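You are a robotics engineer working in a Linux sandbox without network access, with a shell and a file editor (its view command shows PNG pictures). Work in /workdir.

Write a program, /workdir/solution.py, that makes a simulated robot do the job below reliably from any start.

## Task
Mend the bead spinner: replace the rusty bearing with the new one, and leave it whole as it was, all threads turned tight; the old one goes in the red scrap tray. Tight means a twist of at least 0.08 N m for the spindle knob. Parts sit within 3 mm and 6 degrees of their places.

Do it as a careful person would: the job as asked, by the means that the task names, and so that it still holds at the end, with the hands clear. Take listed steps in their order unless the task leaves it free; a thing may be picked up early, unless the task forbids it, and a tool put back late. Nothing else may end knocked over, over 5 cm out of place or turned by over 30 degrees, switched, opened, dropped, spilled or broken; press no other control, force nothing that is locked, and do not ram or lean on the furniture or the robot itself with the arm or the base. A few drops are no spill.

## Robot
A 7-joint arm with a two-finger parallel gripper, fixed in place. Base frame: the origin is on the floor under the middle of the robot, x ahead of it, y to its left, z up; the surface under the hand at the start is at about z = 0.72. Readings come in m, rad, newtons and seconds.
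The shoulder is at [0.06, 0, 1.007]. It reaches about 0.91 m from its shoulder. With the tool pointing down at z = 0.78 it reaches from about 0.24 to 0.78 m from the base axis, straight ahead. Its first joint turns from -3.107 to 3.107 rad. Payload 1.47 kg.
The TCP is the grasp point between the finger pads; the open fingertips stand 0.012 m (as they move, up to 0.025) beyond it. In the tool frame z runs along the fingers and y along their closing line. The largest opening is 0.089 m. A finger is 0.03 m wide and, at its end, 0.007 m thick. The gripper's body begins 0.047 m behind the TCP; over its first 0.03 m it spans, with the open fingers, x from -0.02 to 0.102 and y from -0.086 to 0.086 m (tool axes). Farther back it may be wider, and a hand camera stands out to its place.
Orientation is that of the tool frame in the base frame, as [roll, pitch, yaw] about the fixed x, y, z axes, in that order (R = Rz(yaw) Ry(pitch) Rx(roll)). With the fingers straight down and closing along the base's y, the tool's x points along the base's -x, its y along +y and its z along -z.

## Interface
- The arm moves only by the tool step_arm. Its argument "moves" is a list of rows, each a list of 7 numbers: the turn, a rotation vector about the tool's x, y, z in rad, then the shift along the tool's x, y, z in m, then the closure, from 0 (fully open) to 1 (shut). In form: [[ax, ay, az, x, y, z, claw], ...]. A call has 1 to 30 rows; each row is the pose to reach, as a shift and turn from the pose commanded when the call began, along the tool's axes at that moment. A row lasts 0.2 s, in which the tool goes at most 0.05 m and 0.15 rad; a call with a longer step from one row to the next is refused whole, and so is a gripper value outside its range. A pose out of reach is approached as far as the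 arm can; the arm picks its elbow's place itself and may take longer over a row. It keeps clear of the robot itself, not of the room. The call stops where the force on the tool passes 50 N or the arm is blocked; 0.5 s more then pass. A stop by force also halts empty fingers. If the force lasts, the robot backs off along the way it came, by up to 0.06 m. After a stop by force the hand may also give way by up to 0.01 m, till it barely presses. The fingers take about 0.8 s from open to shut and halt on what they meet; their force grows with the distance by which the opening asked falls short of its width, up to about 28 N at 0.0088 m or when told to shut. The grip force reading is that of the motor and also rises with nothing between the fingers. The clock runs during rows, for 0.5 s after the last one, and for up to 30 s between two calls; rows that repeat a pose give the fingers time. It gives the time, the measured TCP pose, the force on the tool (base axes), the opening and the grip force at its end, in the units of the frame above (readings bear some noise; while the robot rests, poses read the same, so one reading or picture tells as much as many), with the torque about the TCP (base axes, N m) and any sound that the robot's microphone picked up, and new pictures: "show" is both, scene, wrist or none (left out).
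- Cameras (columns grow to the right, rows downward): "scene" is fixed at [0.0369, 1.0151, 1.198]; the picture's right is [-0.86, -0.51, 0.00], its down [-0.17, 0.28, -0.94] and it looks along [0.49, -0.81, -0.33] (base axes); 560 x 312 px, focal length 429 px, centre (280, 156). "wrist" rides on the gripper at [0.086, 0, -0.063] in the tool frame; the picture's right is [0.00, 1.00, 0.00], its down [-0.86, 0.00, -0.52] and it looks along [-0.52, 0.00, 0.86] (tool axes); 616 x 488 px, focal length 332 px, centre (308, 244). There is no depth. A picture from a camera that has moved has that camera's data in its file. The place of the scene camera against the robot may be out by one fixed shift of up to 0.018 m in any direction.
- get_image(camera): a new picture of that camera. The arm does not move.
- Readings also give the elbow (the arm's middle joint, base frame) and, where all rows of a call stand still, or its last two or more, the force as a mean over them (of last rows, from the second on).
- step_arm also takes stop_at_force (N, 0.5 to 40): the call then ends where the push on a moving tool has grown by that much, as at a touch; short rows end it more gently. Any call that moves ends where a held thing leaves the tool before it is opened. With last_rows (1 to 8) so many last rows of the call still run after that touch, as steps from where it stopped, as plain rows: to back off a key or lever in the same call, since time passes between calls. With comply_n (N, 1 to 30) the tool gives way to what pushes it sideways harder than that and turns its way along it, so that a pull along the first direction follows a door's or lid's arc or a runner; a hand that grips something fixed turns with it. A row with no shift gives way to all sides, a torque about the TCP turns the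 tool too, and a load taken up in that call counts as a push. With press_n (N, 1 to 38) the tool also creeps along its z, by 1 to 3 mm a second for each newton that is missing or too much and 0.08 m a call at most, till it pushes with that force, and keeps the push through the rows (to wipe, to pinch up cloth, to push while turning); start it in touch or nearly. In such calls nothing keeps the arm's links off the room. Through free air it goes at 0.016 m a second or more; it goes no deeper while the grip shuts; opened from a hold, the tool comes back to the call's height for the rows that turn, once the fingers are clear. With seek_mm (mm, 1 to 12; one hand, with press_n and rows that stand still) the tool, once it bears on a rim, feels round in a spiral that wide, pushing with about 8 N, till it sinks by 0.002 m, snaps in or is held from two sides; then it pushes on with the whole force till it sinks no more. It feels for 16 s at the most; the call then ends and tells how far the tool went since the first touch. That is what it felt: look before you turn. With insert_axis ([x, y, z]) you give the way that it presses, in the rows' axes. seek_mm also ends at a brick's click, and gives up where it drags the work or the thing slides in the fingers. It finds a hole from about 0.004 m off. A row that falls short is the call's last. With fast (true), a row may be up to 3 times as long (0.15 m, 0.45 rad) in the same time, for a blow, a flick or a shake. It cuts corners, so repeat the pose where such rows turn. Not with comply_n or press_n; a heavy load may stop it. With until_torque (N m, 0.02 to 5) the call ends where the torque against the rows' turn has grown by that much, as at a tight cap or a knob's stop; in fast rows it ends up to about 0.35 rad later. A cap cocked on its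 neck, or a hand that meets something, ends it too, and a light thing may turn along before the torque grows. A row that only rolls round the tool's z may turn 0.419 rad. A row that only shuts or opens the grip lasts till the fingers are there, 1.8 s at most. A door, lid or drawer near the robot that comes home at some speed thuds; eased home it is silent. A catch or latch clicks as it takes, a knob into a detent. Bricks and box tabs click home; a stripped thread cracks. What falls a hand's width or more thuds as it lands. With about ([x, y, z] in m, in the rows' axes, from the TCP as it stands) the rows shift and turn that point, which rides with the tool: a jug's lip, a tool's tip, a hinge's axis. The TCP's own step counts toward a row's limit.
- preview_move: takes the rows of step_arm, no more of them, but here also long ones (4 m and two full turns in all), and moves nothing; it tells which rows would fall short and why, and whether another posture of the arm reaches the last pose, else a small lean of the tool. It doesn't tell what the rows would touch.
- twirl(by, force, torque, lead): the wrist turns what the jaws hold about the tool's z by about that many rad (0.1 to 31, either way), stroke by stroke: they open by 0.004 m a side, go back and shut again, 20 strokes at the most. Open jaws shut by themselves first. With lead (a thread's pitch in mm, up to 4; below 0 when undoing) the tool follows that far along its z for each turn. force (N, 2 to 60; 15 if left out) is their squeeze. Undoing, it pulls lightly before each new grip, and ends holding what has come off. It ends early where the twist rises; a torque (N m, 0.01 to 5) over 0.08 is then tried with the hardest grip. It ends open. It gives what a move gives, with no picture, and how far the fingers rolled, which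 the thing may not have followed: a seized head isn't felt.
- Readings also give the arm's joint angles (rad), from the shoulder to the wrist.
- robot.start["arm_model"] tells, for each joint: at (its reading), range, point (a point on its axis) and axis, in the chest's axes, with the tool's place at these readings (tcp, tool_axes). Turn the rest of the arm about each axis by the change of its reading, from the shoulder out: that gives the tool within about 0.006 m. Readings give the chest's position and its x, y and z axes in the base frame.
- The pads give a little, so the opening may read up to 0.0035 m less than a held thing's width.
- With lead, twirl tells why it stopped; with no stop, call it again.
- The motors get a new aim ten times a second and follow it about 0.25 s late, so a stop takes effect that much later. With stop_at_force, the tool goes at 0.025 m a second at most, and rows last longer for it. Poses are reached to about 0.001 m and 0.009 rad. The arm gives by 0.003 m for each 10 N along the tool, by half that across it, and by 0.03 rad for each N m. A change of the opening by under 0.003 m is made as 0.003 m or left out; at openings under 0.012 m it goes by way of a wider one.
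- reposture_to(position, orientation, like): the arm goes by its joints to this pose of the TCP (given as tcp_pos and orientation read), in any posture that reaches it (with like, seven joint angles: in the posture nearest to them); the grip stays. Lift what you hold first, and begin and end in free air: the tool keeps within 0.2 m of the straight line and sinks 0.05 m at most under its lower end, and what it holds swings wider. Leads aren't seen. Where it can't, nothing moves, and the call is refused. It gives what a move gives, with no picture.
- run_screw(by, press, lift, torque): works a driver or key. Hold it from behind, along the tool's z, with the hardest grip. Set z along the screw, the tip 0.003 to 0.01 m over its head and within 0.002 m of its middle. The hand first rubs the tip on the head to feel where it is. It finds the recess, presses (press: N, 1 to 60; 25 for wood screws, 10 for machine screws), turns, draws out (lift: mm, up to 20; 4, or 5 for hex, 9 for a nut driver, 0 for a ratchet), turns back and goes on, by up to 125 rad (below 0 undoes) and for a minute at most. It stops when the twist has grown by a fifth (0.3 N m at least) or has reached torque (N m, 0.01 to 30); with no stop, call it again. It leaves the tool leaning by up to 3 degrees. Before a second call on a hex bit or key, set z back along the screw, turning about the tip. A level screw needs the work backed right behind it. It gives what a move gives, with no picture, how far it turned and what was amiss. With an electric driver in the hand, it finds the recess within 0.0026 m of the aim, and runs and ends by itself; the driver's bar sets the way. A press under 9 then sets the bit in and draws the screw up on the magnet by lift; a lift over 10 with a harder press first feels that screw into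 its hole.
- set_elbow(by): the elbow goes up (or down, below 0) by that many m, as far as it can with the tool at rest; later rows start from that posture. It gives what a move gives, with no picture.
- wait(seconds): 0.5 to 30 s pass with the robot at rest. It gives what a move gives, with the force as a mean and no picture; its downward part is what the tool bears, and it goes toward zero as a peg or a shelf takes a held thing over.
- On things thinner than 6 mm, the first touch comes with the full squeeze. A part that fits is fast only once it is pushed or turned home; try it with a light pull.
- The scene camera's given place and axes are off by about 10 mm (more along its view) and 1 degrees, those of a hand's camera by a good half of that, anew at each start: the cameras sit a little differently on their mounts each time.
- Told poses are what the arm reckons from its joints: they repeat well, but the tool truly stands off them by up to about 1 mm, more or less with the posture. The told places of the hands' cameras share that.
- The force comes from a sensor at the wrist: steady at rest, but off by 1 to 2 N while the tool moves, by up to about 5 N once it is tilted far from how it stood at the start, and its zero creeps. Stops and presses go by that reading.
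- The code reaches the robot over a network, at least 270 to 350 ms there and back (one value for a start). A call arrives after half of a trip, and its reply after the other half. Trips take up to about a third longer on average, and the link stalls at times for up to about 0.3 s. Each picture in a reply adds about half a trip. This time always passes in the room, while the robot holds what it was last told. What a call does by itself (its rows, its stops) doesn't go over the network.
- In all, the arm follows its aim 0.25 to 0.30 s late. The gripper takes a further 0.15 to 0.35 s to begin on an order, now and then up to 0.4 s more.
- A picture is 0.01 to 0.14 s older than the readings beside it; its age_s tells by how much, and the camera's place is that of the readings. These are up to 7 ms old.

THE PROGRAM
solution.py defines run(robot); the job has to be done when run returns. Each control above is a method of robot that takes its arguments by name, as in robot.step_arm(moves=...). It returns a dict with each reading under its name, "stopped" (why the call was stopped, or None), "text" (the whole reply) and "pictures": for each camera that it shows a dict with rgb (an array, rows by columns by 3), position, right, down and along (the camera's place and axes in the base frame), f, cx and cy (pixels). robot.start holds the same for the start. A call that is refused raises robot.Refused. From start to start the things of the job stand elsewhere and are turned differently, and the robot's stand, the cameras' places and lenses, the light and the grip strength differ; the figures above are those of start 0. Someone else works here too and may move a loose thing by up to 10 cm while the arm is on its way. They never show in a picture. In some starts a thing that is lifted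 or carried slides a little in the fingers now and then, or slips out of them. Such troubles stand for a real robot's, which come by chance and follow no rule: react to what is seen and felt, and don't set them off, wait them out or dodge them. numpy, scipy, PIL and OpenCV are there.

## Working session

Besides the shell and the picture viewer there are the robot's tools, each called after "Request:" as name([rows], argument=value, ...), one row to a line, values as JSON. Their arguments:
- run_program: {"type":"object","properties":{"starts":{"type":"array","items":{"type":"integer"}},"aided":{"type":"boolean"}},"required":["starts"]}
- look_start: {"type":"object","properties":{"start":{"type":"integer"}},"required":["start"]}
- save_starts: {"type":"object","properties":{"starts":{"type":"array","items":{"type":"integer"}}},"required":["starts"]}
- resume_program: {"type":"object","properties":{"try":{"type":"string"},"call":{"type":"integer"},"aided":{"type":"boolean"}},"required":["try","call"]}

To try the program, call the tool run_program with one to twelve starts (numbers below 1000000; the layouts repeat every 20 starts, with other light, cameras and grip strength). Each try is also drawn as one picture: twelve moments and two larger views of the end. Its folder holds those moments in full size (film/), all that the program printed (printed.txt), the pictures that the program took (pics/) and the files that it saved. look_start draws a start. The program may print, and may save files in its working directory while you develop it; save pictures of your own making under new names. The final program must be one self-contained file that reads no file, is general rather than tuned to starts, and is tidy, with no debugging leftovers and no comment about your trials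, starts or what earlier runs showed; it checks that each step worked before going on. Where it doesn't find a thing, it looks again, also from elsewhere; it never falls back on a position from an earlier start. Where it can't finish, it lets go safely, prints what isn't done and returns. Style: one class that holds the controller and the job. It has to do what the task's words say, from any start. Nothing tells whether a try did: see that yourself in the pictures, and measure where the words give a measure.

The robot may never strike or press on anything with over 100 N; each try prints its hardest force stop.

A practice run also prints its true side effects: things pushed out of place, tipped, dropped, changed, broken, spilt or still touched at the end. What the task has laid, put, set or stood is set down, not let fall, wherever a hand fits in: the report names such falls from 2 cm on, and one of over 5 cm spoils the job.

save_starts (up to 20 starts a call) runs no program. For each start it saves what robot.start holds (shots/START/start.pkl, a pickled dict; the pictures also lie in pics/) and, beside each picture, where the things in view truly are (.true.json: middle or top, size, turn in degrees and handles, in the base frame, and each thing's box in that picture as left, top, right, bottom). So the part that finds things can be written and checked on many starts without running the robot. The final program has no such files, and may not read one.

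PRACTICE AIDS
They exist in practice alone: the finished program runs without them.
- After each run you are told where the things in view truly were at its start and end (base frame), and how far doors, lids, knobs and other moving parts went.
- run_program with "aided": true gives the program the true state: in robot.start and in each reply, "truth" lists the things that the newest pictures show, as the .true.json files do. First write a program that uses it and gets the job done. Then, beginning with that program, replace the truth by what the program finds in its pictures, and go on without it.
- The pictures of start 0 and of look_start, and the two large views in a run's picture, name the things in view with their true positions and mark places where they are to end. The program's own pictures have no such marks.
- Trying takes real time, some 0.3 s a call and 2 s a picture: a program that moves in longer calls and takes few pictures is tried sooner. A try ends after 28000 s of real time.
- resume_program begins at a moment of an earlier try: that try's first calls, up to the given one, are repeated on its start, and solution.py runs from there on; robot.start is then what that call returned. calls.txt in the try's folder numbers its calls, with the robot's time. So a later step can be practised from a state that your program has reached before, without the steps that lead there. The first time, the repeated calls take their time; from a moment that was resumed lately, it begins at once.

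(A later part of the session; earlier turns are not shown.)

```bash
cd /workdir && ls -la && wc -l main.py
```

```text
total 376
drwxr-xr-x  7 agent agent  4096 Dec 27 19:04 .
drwxr-xr-x 22 root  root   4096 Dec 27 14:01 ..
-rw-r--r--  1 agent agent  1863 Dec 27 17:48 chroma.py
-rw-r--r--  1 agent agent   669 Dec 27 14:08 crop.py
-rw-r--r--  1 agent agent  5220 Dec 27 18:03 dbg.py
-rw-r--r--  1 agent agent  1161 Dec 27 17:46 drops.py
-rw-r--r--  1 agent agent  1218 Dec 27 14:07 e1.py
-rw-r--r--  1 agent agent   424 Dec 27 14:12 e2.py
-rw-r--r--  1 agent agent  1868 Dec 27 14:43 e3.py
-rw-r--r--  1 agent agent  1752 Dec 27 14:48 e4.py
-rw-r--r--  1 agent agent  2840 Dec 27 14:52 e5.py
-rw-r--r--  1 agent agent  1283 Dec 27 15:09 e6.py
-rw-r--r--  1 agent agent  1284 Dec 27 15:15 e7.py
-rw-r--r--  1 agent agent  1465 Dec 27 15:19 e8.py
-rw-r--r--  1 agent agent  1493 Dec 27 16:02 e9.py
-rw-r--r--  1 agent agent   342 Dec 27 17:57 ed.py
-rw-r--r--  1 agent agent   272 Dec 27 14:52 last.sh
-rw-r--r--  1 agent agent  3367 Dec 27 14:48 lib0.py
-rw-r--r--  1 agent agent   924 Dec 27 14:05 lst.py
-rw-r--r--  1 agent agent 52263 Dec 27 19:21 main.py
-rw-r--r--  1 agent agent 38019 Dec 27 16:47 main_016.py
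-rw-r--r--  1 agent agent 37995 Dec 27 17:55 main_018.py
-rw-r--r--  1 agent agent   903 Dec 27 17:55 maps.py
-rw-r--r--  1 agent agent   372 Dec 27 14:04 mont.py
-rw-r--r--  1 agent agent  1036 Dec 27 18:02 off.py
-rw-r--r--  1 agent agent  1297 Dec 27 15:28 ov.py
drwxr-xr-x  2 agent agent  4096 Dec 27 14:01 pics
drwxr-xr-x 64 agent agent  4096 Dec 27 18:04 runs
drwxr-xr-x 22 agent agent  4096 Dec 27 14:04 shots
-rw-r--r--  1 agent agent   648 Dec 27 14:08 show.py
-rw-r--r--  1 agent agent 52140 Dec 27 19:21 solution.py
drwxr-xr-x  3 agent agent  4096 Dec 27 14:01 start0
-rw-r--r--  1 agent agent   861 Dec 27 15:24 t1.py
-rw-r--r--  1 agent agent   938 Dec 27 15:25 t2.py
-rw-r--r--  1 agent agent  1101 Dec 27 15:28 t3.py
-rw-r--r--  1 agent agent  1864 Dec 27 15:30 t4.py
-rw-r--r--  1 agent agent  1169 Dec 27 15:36 t5.py
-rw-r--r--  1 agent agent  1164 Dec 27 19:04 t_old.py
-rw-r--r--  1 agent agent   723 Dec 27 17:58 t_pick.py
-rw-r--r--  1 agent agent  1267 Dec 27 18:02 t_plan.py
-rw-r--r--  1 agent agent  2030 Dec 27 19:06 t_post.py
drwxr-xr-x  2 agent agent  4096 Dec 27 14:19 v
-rw-r--r--  1 agent agent  5757 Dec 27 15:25 vis.py
-rw-r--r--  1 agent agent  3474 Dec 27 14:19 vis0.py
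-rw-r--r--  1 agent agent  4735 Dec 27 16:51 x1.py
-rw-r--r--  1 agent agent  2790 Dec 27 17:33 x2.py
-rw-r--r--  1 agent agent  1944 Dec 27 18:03 x3.py
1001 main.py
```

```bash
cd /workdir && sed -n 1,520p main.py
```

```text
"""Mend the bead spinner: strip the spindle, swap the bearing, build it up again.

Every part is a solid of revolution and is located by fitting its outline to
colour edges in the hand camera, whose mount is calibrated on the board's pegs.
A part's place is the middle of its underside. Units are m, rad and N.
"""
import contextlib
import math
from types import SimpleNamespace as Record

import cv2
import numpy as np
from scipy.ndimage import gaussian_filter1d, map_coordinates
from scipy.optimize import differential_evolution, least_squares
from scipy.spatial.transform import Rotation

UP = np.array([0.0, 0.0, 1.0])
SHOULDER = np.array([0.06, 0.0, 1.007])
TABLE = 0.72
OPENING = 0.0889
FINGERTIP = 0.025          # beyond the TCP, with the jaws nearly shut
WORK_YAW = -math.pi / 2    # the camera then looks along the board
LEAN = 0.56                # lets the spindle pass the palm while a bearing is held
BACK_LEAN = -1.13          # as far as the hand may lean the other way, close to the mat
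SIDES = ((0.3, 0.0), (-1.0, -0.45), (-1.7, 0.0), (-1.7, -1.0))    # yaw and lean for views all round
SLIDE = 0.015              # how far a part may have slid in the fingers and still be held

BOARD_HEIGHT = 0.024
PEG_HEIGHT = 0.004
FOOT_HEIGHT = 0.016
BOWL_FLOOR = 0.005
TRAY_FLOOR = 0.004
SPINDLE_HEIGHT = 0.124
THREAD_ANGLE = 12 * math.pi
THREAD_PITCH = 0.001
START_TURN = 2.4
TIGHT = 0.08

# Boxes round one half of the hand in the tool's axes; the fingers' y counts from the pad.
FINGER = [((-0.015, 0.0, -0.01), (0.015, 0.0075, FINGERTIP)), ((-0.018, 0.0, -0.047), (0.018, 0.026, -0.01))]
PALM = [((-0.02, -0.1, -0.08), (0.11, 0.08, -0.047)), ((-0.05, -0.1, -0.3), (0.11, 0.05, -0.08))]

# outline: (radius, height) pairs of its silhouette; colour: the map in which that stands out;
# body: the same for its upper surface; width: where the jaws take it, at the height grip;
# hang: its underside from the TCP (towards the camera, down) at the hand's usual lean;
# seat: its height on the spindle; parking: its spot from the mat's middle (across, along).
BEARING = dict(outline=[(0.0112, 0.011)],
               body=[(0.0, 0.011), (0.014, 0.011), (0.014, 0.0)], radius=0.014, height=0.011,
               width=0.028, grip=0.0055, hang=(-0.003, 0.0277), lean=LEAN, tilts=(0, 15, 32),
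               seat=0.03, parking=(-0.07, -0.05))
THINGS = {
    "peg": Record(outline=[(0.0078, 0.0)], colour="bright", radius=0.008,
                  body=[(0.0, 0.006), (0.003, 0.006), (0.008, 0.0)]),
    "foot": Record(outline=[(0.0551, 0.0), (0.0559, 0.007), (0.0559, 0.014), (0.0547, 0.0152)],
                   colour="warm", radius=0.056,
                   body=[(0.0, SPINDLE_HEIGHT), (0.004, SPINDLE_HEIGHT), (0.004, 0.03), (0.008, 0.03),
                         (0.008, FOOT_HEIGHT), (0.056, FOOT_HEIGHT), (0.056, 0.0)]),
    "tray": Record(outline=[(0.01, 0.0), (0.01, 0.024)], colour="red", radius=0.065, height=0.024,
                   body=[(0.01, 0.024), (0.01, 0.0)], half=np.array([0.0425, 0.055])),
    "knob": Record(outline=[(0.011, 0.0), (0.011, 0.012), (0.0075, 0.015), (0.003, 0.017)], colour="gold",
                   body=[(0.0, 0.017), (0.011, 0.014), (0.011, 0.0)], radius=0.011, height=0.017,
                   width=0.022, grip=0.006, hang=(0.0, 0.0265), lean=0.0, tilts=(0, 90, 127, 180),
                   seat=0.114, parking=(-0.005, 0.24)),
    "sleeve": Record(outline=[(0.008, 0.0), (0.009, 0.001), (0.009, 0.029), (0.008, 0.03)], colour="green",
                     body=[(0.0, 0.03), (0.009, 0.03), (0.009, 0.0)], radius=0.009, height=0.03,
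                     width=0.018, grip=0.015, hang=(0.0, 0.035), lean=0.0, tilts=(0, 30, 60, 90),
                     seat=0.083, parking=(0.08, 0.24)),
    "bowl": Record(outline=[(0.025, 0.0), (0.0406, 0.003), (0.0468, 0.012), (0.0485, 0.024), (0.0451, 0.031)],
                   colour="warm", radius=0.0485, height=0.042,
                   body=[(0.0, 0.042), (0.011, 0.042), (0.011, BOWL_FLOOR), (0.038, BOWL_FLOOR), (0.041, 0.009),
                         (0.041, 0.031), (0.0485, 0.03), (0.0485, -0.025)],
                   width=0.022, grip=0.033, hang=(0.0, 0.048), lean=0.0, tilts=(0, 12, 25),
                   seat=0.041, parking=(0.03, 0.145)),
    "old bearing": Record(colour="dull", **BEARING),
    "new bearing": Record(colour="blue", **BEARING),
}


class SpinnerJob:
    """The arm's controller, the camera's geometry and the job itself."""

    def __init__(self, robot):
        self.robot = robot
        self.claw = 0.0
        self.eye = np.array([0.086, 0.0, -0.063])
        self.gaze = Rotation.from_euler("xyz", [-0.544, 0.0, math.pi / 2]).as_matrix()
        self.level = TABLE + BOARD_HEIGHT
        self.mat = None
        self.tray_axes = np.eye(3)
        self.pegs = []
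        self.places = {}
        self.stack = ["old bearing", "bowl", "sleeve", "knob"]
        self.undone = 0.0
        self.unseen = 0
        self.held = None
        self.hold = np.zeros(3)
        self.gripped = 0.0
        self.note(robot.start)

    # ------------------------------------------------------------------ arm

    def note(self, reply):
        self.reply = reply
        self.pos = np.array(reply["tcp_pos"])
        self.rot = Rotation.from_euler("xyz", reply["orientation"]).as_matrix()
        self.width = reply["grip_width"]
        self.stopped = reply.get("stopped")

    @staticmethod
    def attitude(yaw, lean=0.0):
        """Fingers down, leaning so that the camera's side is the low one."""
        return Rotation.from_euler("yz", [-lean, yaw]).as_matrix() @ np.diag([-1.0, 1.0, -1.0])

    @staticmethod
    def bearing_of(point):
        return math.atan2(point[1] - SHOULDER[1], point[0] - SHOULDER[0])

    def send(self, rows, **guards):
        """Run rows of turn and shift; raises InterruptedError if the held part leaves the hand."""
        moves = [[float(v) for v in (*row, self.claw)] for row in rows]
        self.note(self.robot.step_arm(moves=moves, **guards))
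        if self.held and (self.width < self.gripped - 0.006 or "left the tool" in (self.stopped or "")):
            raise InterruptedError("the %s slipped out of the fingers" % self.held)

    def move(self, pos, rot=None, step=0.04, rest=1, **guards):
        """Go straight to a pose; False if the arm was stopped on the way."""
        rot = self.rot if rot is None else rot
        for _ in range(12):
            shift = self.rot.T @ (pos - self.pos)
            turn = Rotation.from_matrix(self.rot.T @ rot).as_rotvec()
            count = math.ceil(max(np.linalg.norm(shift) / step, np.linalg.norm(turn) / 0.13, 1))
            rows = [np.r_[turn, shift] * k / count for k in range(1, min(count, 30 - rest) + 1)]
            self.send(rows + rows[-1:] * rest, **guards)
            if self.stopped or len(rows) == count:
                break
        return not self.stopped

    def feel(self, pos, rot=None, force=5.0, step=0.004):
        """Creep to a pose; True if a touch stopped the hand."""
        return not self.move(pos, rot, step=step, rest=0, stop_at_force=force)

    def descend(self, height, rot, beyond=0.006):
        """Creep down to a height and a little beyond, slowly at the last; True at a touch."""
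        goal = np.r_[self.pos[:2], height]
        if self.pos[2] > height + 0.007 and self.feel(goal + 0.006 * UP, rot):
            return True
        return self.feel(goal - beyond * UP, rot, force=3.5, step=0.0015)

    def press(self, rows, **guards):
        """Bear straight down for so many rows."""
        self.send([np.zeros(6)] * rows, press_n=6, insert_axis=(self.rot.T @ -UP).tolist(), **guards)

    def roll(self, angle, step=0.35, **guards):
        count = max(1, math.ceil(abs(angle) / step))
        self.send([[0, 0, angle * k / count, 0, 0, 0] for k in range(1, count + 1)], **guards)

    def unwind(self):
        """Roll the wrist back to where it has the working yaw."""
        self.roll(self.bearing_of(self.pos) - math.pi - WORK_YAW - self.reply["joint angles"][6])

    def jaws(self, width):
        self.claw = 1.0 - width / OPENING
        self.send([np.zeros(6)])

    def holding(self, name):
        return -0.005 < self.width - THINGS[name].width < 0.003

    def travel(self, pos, rot):
        """Go to a pose by way of a height at which hand and load clear the spinner."""
        if np.linalg.norm((pos - self.pos)[:2]) > 0.008 or np.trace(self.rot.T @ rot) < 2.99:
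            hang = max(0.03, -(self.rot @ self.hold)[2] if self.held else 0.0)
            safe = self.level + SPINDLE_HEIGHT + 0.018 + hang
            if self.pos[2] < safe - 0.004:
                self.move(np.r_[self.pos[:2], safe], step=0.02, rest=0)
            self.move(np.r_[pos[:2], max(pos[2], safe)], rot, step=0.03)
        if np.linalg.norm(pos - self.pos) > 0.0005:
            self.move(pos, rot, step=0.02)
        if np.linalg.norm(pos - self.pos) > 0.01:
            raise RuntimeError("the arm could not get to %s" % pos.round(3))

    def vantage(self, target, rot, distance):
        """Where the TCP is when the camera looks at the target from that far."""
        return target - rot @ (self.eye + self.gaze[:, 2] * distance)

    def lowest(self, rot):
        """The TCP's height when the fingertips are just clear of the mat."""
        return self.level + 0.001 - FINGERTIP * rot[2, 2] + FINGER[0][1][0] * abs(rot[2, 0])

    def obstacles(self, *ignore):
        """Points on all else that is on the board, and on a fence along its far side."""
        things = [*self.places.items(), *(("peg", peg) for peg in self.pegs)]
        if "foot" not in ignore:
            things += [(name, self.seat(name)) for name in self.stack]
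        fence = self.mat.middle + (self.square(0.3, 0.015) + (self.mat.sides[0] / 2 + 0.045) * UP) @ np.array(
            [self.mat.along, UP, self.mat.across])
        return np.concatenate([fence] + [place + self.surface(name) for name, place in things if name not in ignore])

    @staticmethod
    def clearance(pos, rot, opening, points):
        """Least gap between points and the hand at a pose; it also runs out at the ends of the arm's reach."""
        local = (points - pos) @ rot
        local[:, 1] = np.abs(local[:, 1])
        stretch = np.linalg.norm(pos - 0.247 * rot[:, 2] - SHOULDER)
        gaps = [0.68 - stretch, stretch - 0.29]
        for boxes, shifted in ((PALM, local), (FINGER, local - [0.0, opening / 2, 0.0])):
            gaps += [np.maximum(low - shifted, shifted - high).max(axis=1).min() for low, high in boxes]
        return min(gaps)

    def grasp(self, name, place, rot):
        """Where the TCP is when it takes an upright part at that place."""
        ahead, down = THINGS[name].hang
        pos = place - ahead * np.cross(rot[:, 1], -UP) + down * UP
        return np.r_[pos[:2], max(pos[2], self.lowest(rot))]

    def best_attitude(self, name, place, *ignore):
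        """The hand's attitude for an upright part at that place, and the clearance that it leaves."""
        part, points = THINGS[name], self.obstacles(name, *ignore)
        usual = self.bearing_of(place) - math.pi / 2 if part.lean else WORK_YAW
        options = []
        for turn in 0.2 * np.arange(-9, 7):
            rot = self.attitude(min(usual + turn, self.bearing_of(place) - 0.2), part.lean)
            gap = self.clearance(self.grasp(name, place, rot), rot, part.width + 0.018, points)
            options.append((min(gap, 0.012) - 0.002 * abs(turn), rot, gap))
        return max(options, key=lambda option: option[0])[1:]

    # --------------------------------------------------------------- camera

    def look(self):
        return self.develop(self.robot.get_image(camera="wrist")["pictures"]["wrist"])

    def develop(self, picture):
        red, green, blue = np.moveaxis(picture["rgb"].astype(np.float32), 2, 0)
        maps = {"bright": red / 200,
                "warm": (red - blue) / (red + blue + 20),
                "blue": (blue - red) / 200,
                "green": (2 * green - red - blue) / (red + green + blue + 20),
                "red": (red - green) / (red + green + 20),
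                "mat": (blue - green) / (blue + green + 20)}
        maps["gold"] = -maps["mat"] - np.abs(maps["red"] - 0.07)
        maps["dull"] = -0.5 * maps["warm"] - 0.4 * np.log(red + 10)
        return Record(pos=self.pos, rot=self.rot, width=self.width, maps=maps, f=picture["f"],
                      middle=np.array([picture["cx"], picture["cy"]]) - 0.5,
                      size=np.array(red.shape[::-1]), held=self.held, hold=self.hold)

    def project(self, view, points):
        local = ((points - view.pos) @ view.rot - self.eye) @ self.gaze
        return local[..., :2] / np.maximum(local[..., 2:], 1e-3) * view.f + view.middle

    def on_plane(self, view, pixels, height):
        flat = (pixels - view.middle) / view.f
        rays = np.c_[flat, np.ones(len(flat))] @ (view.rot @ self.gaze).T
        origin = view.pos + view.rot @ self.eye
        return origin + rays * (height - origin[2]) / np.minimum(rays[:, 2:], -0.05)

    @staticmethod
    def sample(image, pixels):
        return map_coordinates(image, [pixels[..., 1], pixels[..., 0]], order=1, mode="nearest")

    @staticmethod
    def revolve(outline):
        angles = np.linspace(0, 2 * math.pi, 72, endpoint=False)
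        return np.concatenate([np.c_[r * np.cos(angles), r * np.sin(angles), np.full(72, z)]
                               for r, z in outline])

    def surface(self, name):
        """Points all over a thing's body, in its own frame."""
        body = np.array(THINGS[name].body)
        along = np.r_[0, np.cumsum(np.linalg.norm(np.diff(body, axis=0), axis=1))]
        stops = np.union1d(along, np.arange(0, along[-1], 0.005))
        points = self.revolve(zip(*(np.interp(stops, along, column) for column in body.T)))
        if name != "tray":
            return points[::2]
        points[:, :2] *= THINGS[name].half / np.linalg.norm(points[:, :2], 10, axis=1, keepdims=True)
        return points @ self.tray_axes.T

    @staticmethod
    def square(span, cell):
        """A level grid of offsets."""
        ticks = np.arange(-span, span + cell / 2, cell)
        return np.stack(np.meshgrid(ticks, ticks, [0.0]), -1).reshape(-1, 3)

    def contour(self, view, points, origin, axes, count=None):
        """Evenly spaced points, in the solid's own frame, on its silhouette in the view."""
        pixels = self.project(view, origin + points @ axes.T)
        ring = cv2.convexHull(pixels.astype(np.float32), returnPoints=False)[:, 0]
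        ring = np.r_[ring, ring[0]]
        along = np.r_[0, np.cumsum(np.linalg.norm(np.diff(pixels[ring], axis=0), axis=1))]
        stops = np.linspace(0, along[-1], count or int(np.clip(along[-1] / 3, 32, 150)), endpoint=False)
        return np.stack([np.interp(stops, along, column) for column in points[ring].T], axis=1)

    def hand_covers(self, view):
        """Silhouettes of the fingers and of what they hold."""
        gap = view.width / 2
        finger = np.array([(x, y, z) for x in (-0.016, 0.016) for y, z in
                           ((gap, FINGERTIP), (gap + 0.011, FINGERTIP), (gap, -0.04), (gap + 0.03, -0.04))])
        solids = [view.pos + (finger * [1, side, 1]) @ view.rot.T for side in (-1, 1)]
        if view.held:
            part = THINGS[view.held]
            solids.append(view.pos + view.rot @ view.hold + self.revolve(
                [(part.radius + 0.002, z) for z in (0.0, part.height)]))
        return [cv2.convexHull(self.project(view, solid).astype(np.float32)) for solid in solids]

    def edges(self, view, solids, colour, pose, reach):
        """The strongest colour edge within reach of each visible point of the silhouette."""
        origin, axes = pose
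        rims = [self.contour(view, solid, origin, axes) for solid in solids]
        drawn = [self.project(view, origin + rim @ axes.T) for rim in rims]
        hand = self.hand_covers(view)
        kept = []
        for rim, pixels in zip(rims, drawn):
            covers = hand + [other.astype(np.float32) for other in drawn if other is not pixels]
            along = np.roll(pixels, -1, axis=0) - np.roll(pixels, 1, axis=0)
            along /= np.linalg.norm(along, axis=1, keepdims=True) + 1e-9
            free = np.array([all(cv2.pointPolygonTest(c, (float(x), float(y)), True) < -3 for c in covers)
                             for x, y in pixels])
            free &= (pixels > 4).all(axis=1) & (pixels < view.size - 5).all(axis=1)
            kept.append((rim[free], pixels[free], along[free]))
        points, pixels, along = map(np.concatenate, zip(*kept))
        outward = along[:, ::-1] * [1, -1]
        offsets = np.arange(-reach - 3, reach + 3.01, 0.5)
        lines = pixels[:, None] + outward[:, None] * offsets[:, None]
        profile = sum(self.sample(view.maps[colour], lines + k * along[:, None]) for k in (-1, 0, 1)) / 3
        fall = -2 * gaussian_filter1d(profile, 2, axis=1, order=1)
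        peak = fall[:, 6:-6].argmax(axis=1) + 6
        before, top, after = (fall[np.arange(len(peak)), peak + k] for k in (-1, 0, 1))
        nudge = np.clip(0.5 * (before - after) / np.minimum(before - 2 * top + after, -1e-9), -1, 1)
        return Record(points=points, outward=outward, weight=np.clip(top / 0.04, 0, 1),
                      pixels=pixels + outward * (offsets[peak] + nudge / 2)[:, None],
                      share=len(points) / sum(map(len, rims)))

    def fit(self, views, name, solids, pose_of, guess, reach):
        """Refine pose parameters until the silhouette lies on the edges in all the views.

        The score is the share of the visible silhouette that has an edge under it."""
        values, colour, score = np.r_[guess, 0.0], THINGS[name].colour, 0.0
        for window in (reach, max(reach / 2, 3), 2.5):
            found = [self.edges(view, solids, colour, pose_of(values[:-1]), window) for view in views]
            if min(edge.share for edge in found) < 0.25:
                break
            weight = np.concatenate([edge.weight for edge in found])

            def misfit(trial):
                origin, axes = pose_of(trial[:-1])
                return 1000 * trial[-1] + np.concatenate([
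                    ((self.project(view, origin + edge.points @ axes.T) - edge.pixels) * edge.outward).sum(1)
                    for view, edge in zip(views, found)])

            values = least_squares(lambda trial: np.r_[misfit(trial) * weight, 1000 * trial[-1]], values,
                                   loss="cauchy", f_scale=window / 4, x_scale=0.001, max_nfev=20).x
        else:
            score = np.mean((np.abs(misfit(values)) < 1.2) & (weight > 0.4))
        origin, axes = pose_of(values[:-1])
        return Record(origin=origin, axes=axes, score=score, swell=1000 * values[-1])

    def solids_of(self, name):
        solids = [self.revolve(THINGS[name].outline)]
        if name == "foot" and "bowl" in self.stack:
            solids.append(self.revolve(THINGS["bowl"].outline) + THINGS["bowl"].seat * UP)
        return solids

    def votes(self, view, name, places, axes):
        """How well the thing's silhouette stands out in its colour at each of the places."""
        rim = self.contour(view, np.concatenate(self.solids_of(name)), places.mean(axis=0), axes, 16)
        pixels = self.project(view, places[:, None] + rim @ axes.T)
        middle = pixels.mean(axis=1, keepdims=True)
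        image = cv2.GaussianBlur(view.maps[THINGS[name].colour], (0, 0), 1.0)
        inner, outer = (self.sample(image, middle + k * (pixels - middle)) for k in (0.82, 1.14))
        contrast = np.tanh((inner - outer) / 0.2)
        return np.minimum(contrast, np.roll(contrast, 8, axis=1)).mean(axis=1) / 2 + contrast.mean(axis=1) / 2

    def hints(self, view, name, grid):
        """The votes and places, out of a grid, where the colours suggest that thing and no other is known."""
        radius, hints = THINGS[name].radius, []
        pegs = [] if name in ("peg", "new bearing") else [("peg", peg) for peg in self.pegs]
        taken = [(place, THINGS[other].radius) for other, place in [*self.places.items(), *pegs]
                 if other != name and THINGS[other].radius < 0.02]
        pixels = self.project(view, grid)
        grid = grid[(pixels > 0).all(axis=1) & (pixels < view.size).all(axis=1)]
        votes = self.votes(view, name, grid, np.eye(3)) if len(grid) else np.zeros(1)
        while votes.max() > 0.15 and len(hints) < 5:
            best = grid[votes.argmax()]
            if all(np.linalg.norm((best - place)[:2]) > size for place, size in taken):
                hints.append((votes.max(), best))
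            votes[np.linalg.norm(grid - best, axis=1) < 1.5 * radius] = 0.0
        return hints

    def spot(self, view, name, centre, span):
        """Places on the mat, within span of the centre, where that thing is seen upright, the best first."""
        grid, finds = centre + self.square(span, THINGS[name].radius / 8), []
        for _, hint in self.hints(view, name, grid[self.inside_mat(grid) > 0]):
            size = view.f * THINGS[name].radius / np.linalg.norm(hint - view.pos - view.rot @ self.eye)
            find = self.fit([view], name, self.solids_of(name), lambda xy: (np.r_[xy, centre[2]], np.eye(3)),
                            hint[:2], max(3.0, 0.15 * size))
            if find.score > 0.6 and abs(find.swell) < 0.7 + 0.05 * size:
                finds.append(find)
        return [find.origin for find in sorted(finds, key=lambda find: -find.score)]

    def posture(self, views, name, near):
        """Fit a part that may rest in any way near a place to several views; None if it isn't there."""
        part, solids = THINGS[name], self.solids_of(name)
        ticks = np.linspace(-part.radius, part.radius, 9)
        middles = near + part.height / 2 * UP + np.stack(np.meshgrid(ticks, ticks, 1.5 * ticks), -1).reshape(-1, 3)
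        finds = []
        for tilt in np.radians(part.tilts):
            def pose_of(values):
                axes = Rotation.from_euler("yz", [tilt, values[3] / part.radius]).as_matrix()
                return values[:3] - axes[:, 2] * part.height / 2, axes

            guesses = []
            for heading in np.linspace(0, 2 * math.pi * part.radius, 1 + round(9 * math.sin(tilt)), False):
                offset, axes = pose_of(np.r_[np.zeros(3), heading])
                votes = sum(self.votes(view, name, middles + offset, axes) for view in views)
                guesses.append((votes.max(), *middles[votes.argmax()], heading))
            for guess in sorted(guesses)[-4:]:
                find = self.fit(views, name, solids, pose_of, guess[1:], 3 + 300 * part.radius)
                sunk = self.support(find.origin) - (find.origin + solids[0] @ find.axes.T)[:, 2].min()
                find.tilt = tilt
                find.merit = find.score - 0.05 * abs(find.swell) - 40 * max(sunk, 0.0) - 0.07 * (tilt > 0)
                if name == "knob":
                    find.merit += 0.1 * sum(self.bore_shows(view, find) for view in views)
                if find.score > 0.4 and abs(find.swell) < 1.0 + 30 * part.radius and sunk < 0.006:
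                    finds.append(find)
        return max(finds, key=lambda find: find.merit, default=None)

    def bore_shows(self, view, find):
        """From 1 to -1: whether an underside that faces the camera has its dark bore."""
        if find.axes[:, 2] @ view.rot @ self.gaze[:, 2] < 0.3:
            return 0.0
        mouth, face = (np.median(self.sample(view.maps["bright"], self.project(
            view, find.origin + self.revolve([(radius, 0.0)]) @ find.axes.T))) for radius in (0.0015, 0.006))
        return np.clip(4 * (1 - mouth / (face + 0.01)) - 0.6, -1, 1)

    def patch(self, view, colour, threshold, height):
        """The rectangle round the largest area of a colour, on the plane at that height."""
        mask = (cv2.GaussianBlur(view.maps[colour], (0, 0), 2) > threshold).astype(np.uint8)
        outlines = cv2.findContours(mask, cv2.RETR_EXTERNAL, cv2.CHAIN_APPROX_SIMPLE)[0]
        if not outlines:
            return None
        corners = self.on_plane(view, max(outlines, key=cv2.contourArea)[:, 0].astype(float), height)
        middle, sides, degrees = cv2.minAreaRect(corners[:, :2].astype(np.float32))
        heading = math.radians(degrees + 90 * (sides[0] > sides[1]))
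        across = np.array([math.cos(heading), math.sin(heading), 0.0])
        across *= np.sign(across[:2] @ middle)
        return Record(middle=np.r_[middle, self.level], sides=np.sort(sides), heading=heading,
                      across=across, along=np.cross(UP, across))

    # -------------------------------------------------------------- finding

    def overview(self, centre):
        """A picture of the whole board, from a posture with the elbow up."""
        rot = self.attitude(0.0, -0.35)
        pos = self.vantage(centre, rot, 0.44)
        if self.pos[2] < pos[2] - 0.08:
            self.move(np.r_[self.pos[:2], pos[2] - 0.03], step=0.03)
        if not self.held:
            self.claw, heading = 0.0, self.bearing_of(pos)
            try:
                self.note(self.robot.reposture_to(
                    position=pos.tolist(), orientation=Rotation.from_matrix(rot).as_euler("xyz").tolist(),
                    like=[heading, 0.1, 0.0, 1.5, 0.0, 1.8, heading - math.pi]))
            except self.robot.Refused:
                self.unwind()
        self.move(pos, rot, step=0.03, rest=3)
        return self.look()

    def mat_in(self, view):
        bluest = np.percentile(cv2.GaussianBlur(view.maps["mat"], (0, 0), 2), 96)
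        mat = self.patch(view, "mat", bluest - 0.09, self.level)
        return mat if mat and 0.08 < mat.sides[0] and mat.sides[1] < 0.8 else None

    def find_board(self):
        """Look round until the mat lies in the middle of an overview that shows its pegs."""
        mat = self.mat_in(self.develop(self.robot.start["pictures"]["wrist"]))
        sweep = [np.array([0.48 * math.cos(a), 0.48 * math.sin(a), self.level]) for a in (0.0, 0.7, -0.7)]
        for centre in ([mat.middle] if mat else []) + sweep:
            for _ in range(3):
                if not 0.3 < np.linalg.norm(centre[:2]) < 0.75:
                    break
                view = self.overview(centre)
                self.mat = self.mat_in(view)
                if not self.mat:
                    break
                if np.linalg.norm(self.mat.middle - centre) < 0.05:
                    wood = cv2.GaussianBlur(view.maps["warm"], (0, 0), 3)
                    self.pegs = sorted(self.spot(view, "peg", centre + PEG_HEIGHT * UP, 0.33),
                                       key=lambda peg: -self.sample(wood, self.project(view, peg[None]))[0])[:2]
                    if len(self.pegs) == 2:
                        return view
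                centre = self.mat.middle
        raise RuntimeError("the board with its pegs was not found")

    def inside_mat(self, points):
        """How far points lie inside the mat's edge."""
        local = (points - self.mat.middle) @ np.c_[self.mat.across, self.mat.along]
        return (self.mat.sides / 2 - np.abs(local)).min(axis=-1)

    def support(self, points):
        """The height of what lies under points: the table, the board, the foot or the bowl."""
        top = THINGS["bowl"].seat + BOWL_FLOOR if "bowl" in self.stack else FOOT_HEIGHT
        off_axis = np.linalg.norm((points - self.places["foot"])[..., :2], axis=-1)
        return self.level - BOARD_HEIGHT * (self.inside_mat(points) < -0.01) + top * (off_axis < 0.042)

    def calibrate(self, view):
        """Solve the camera's mount and the pegs' places from views all round the pegs."""
        eye, gaze = self.eye, self.gaze
        sightings = [(view, k, self.project(view, peg)) for k, peg in enumerate(self.pegs)]
        start = np.r_[np.zeros(6), np.ravel(self.pegs)]

        felt = []

        def misfit(values):
            self.eye = eye + values[:3]
            self.gaze = gaze @ Rotation.from_rotvec(values[3:6]).as_matrix()
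            self.pegs = list(values[6:].reshape(-1, 3))
            return np.concatenate([self.project(seen, self.pegs[k]) - pixel for seen, k, pixel in sightings]
                                  + [values[:3] / 0.015, values[3:6] / 0.025, (values - start)[6:] / 0.1]
                                  + [(values[8::3] - PEG_HEIGHT - level) / 0.0002 for level in felt])

        for yaw, lean, distance in ((-0.3, -0.2, 0.3), (-1.57, -0.45, 0.19), (-1.57, 0.0, 0.22),
                                    (-2.9, 0.0, 0.23), (-2.2, 0.15, 0.32), (-1.57, 0.3, 0.26)):
```

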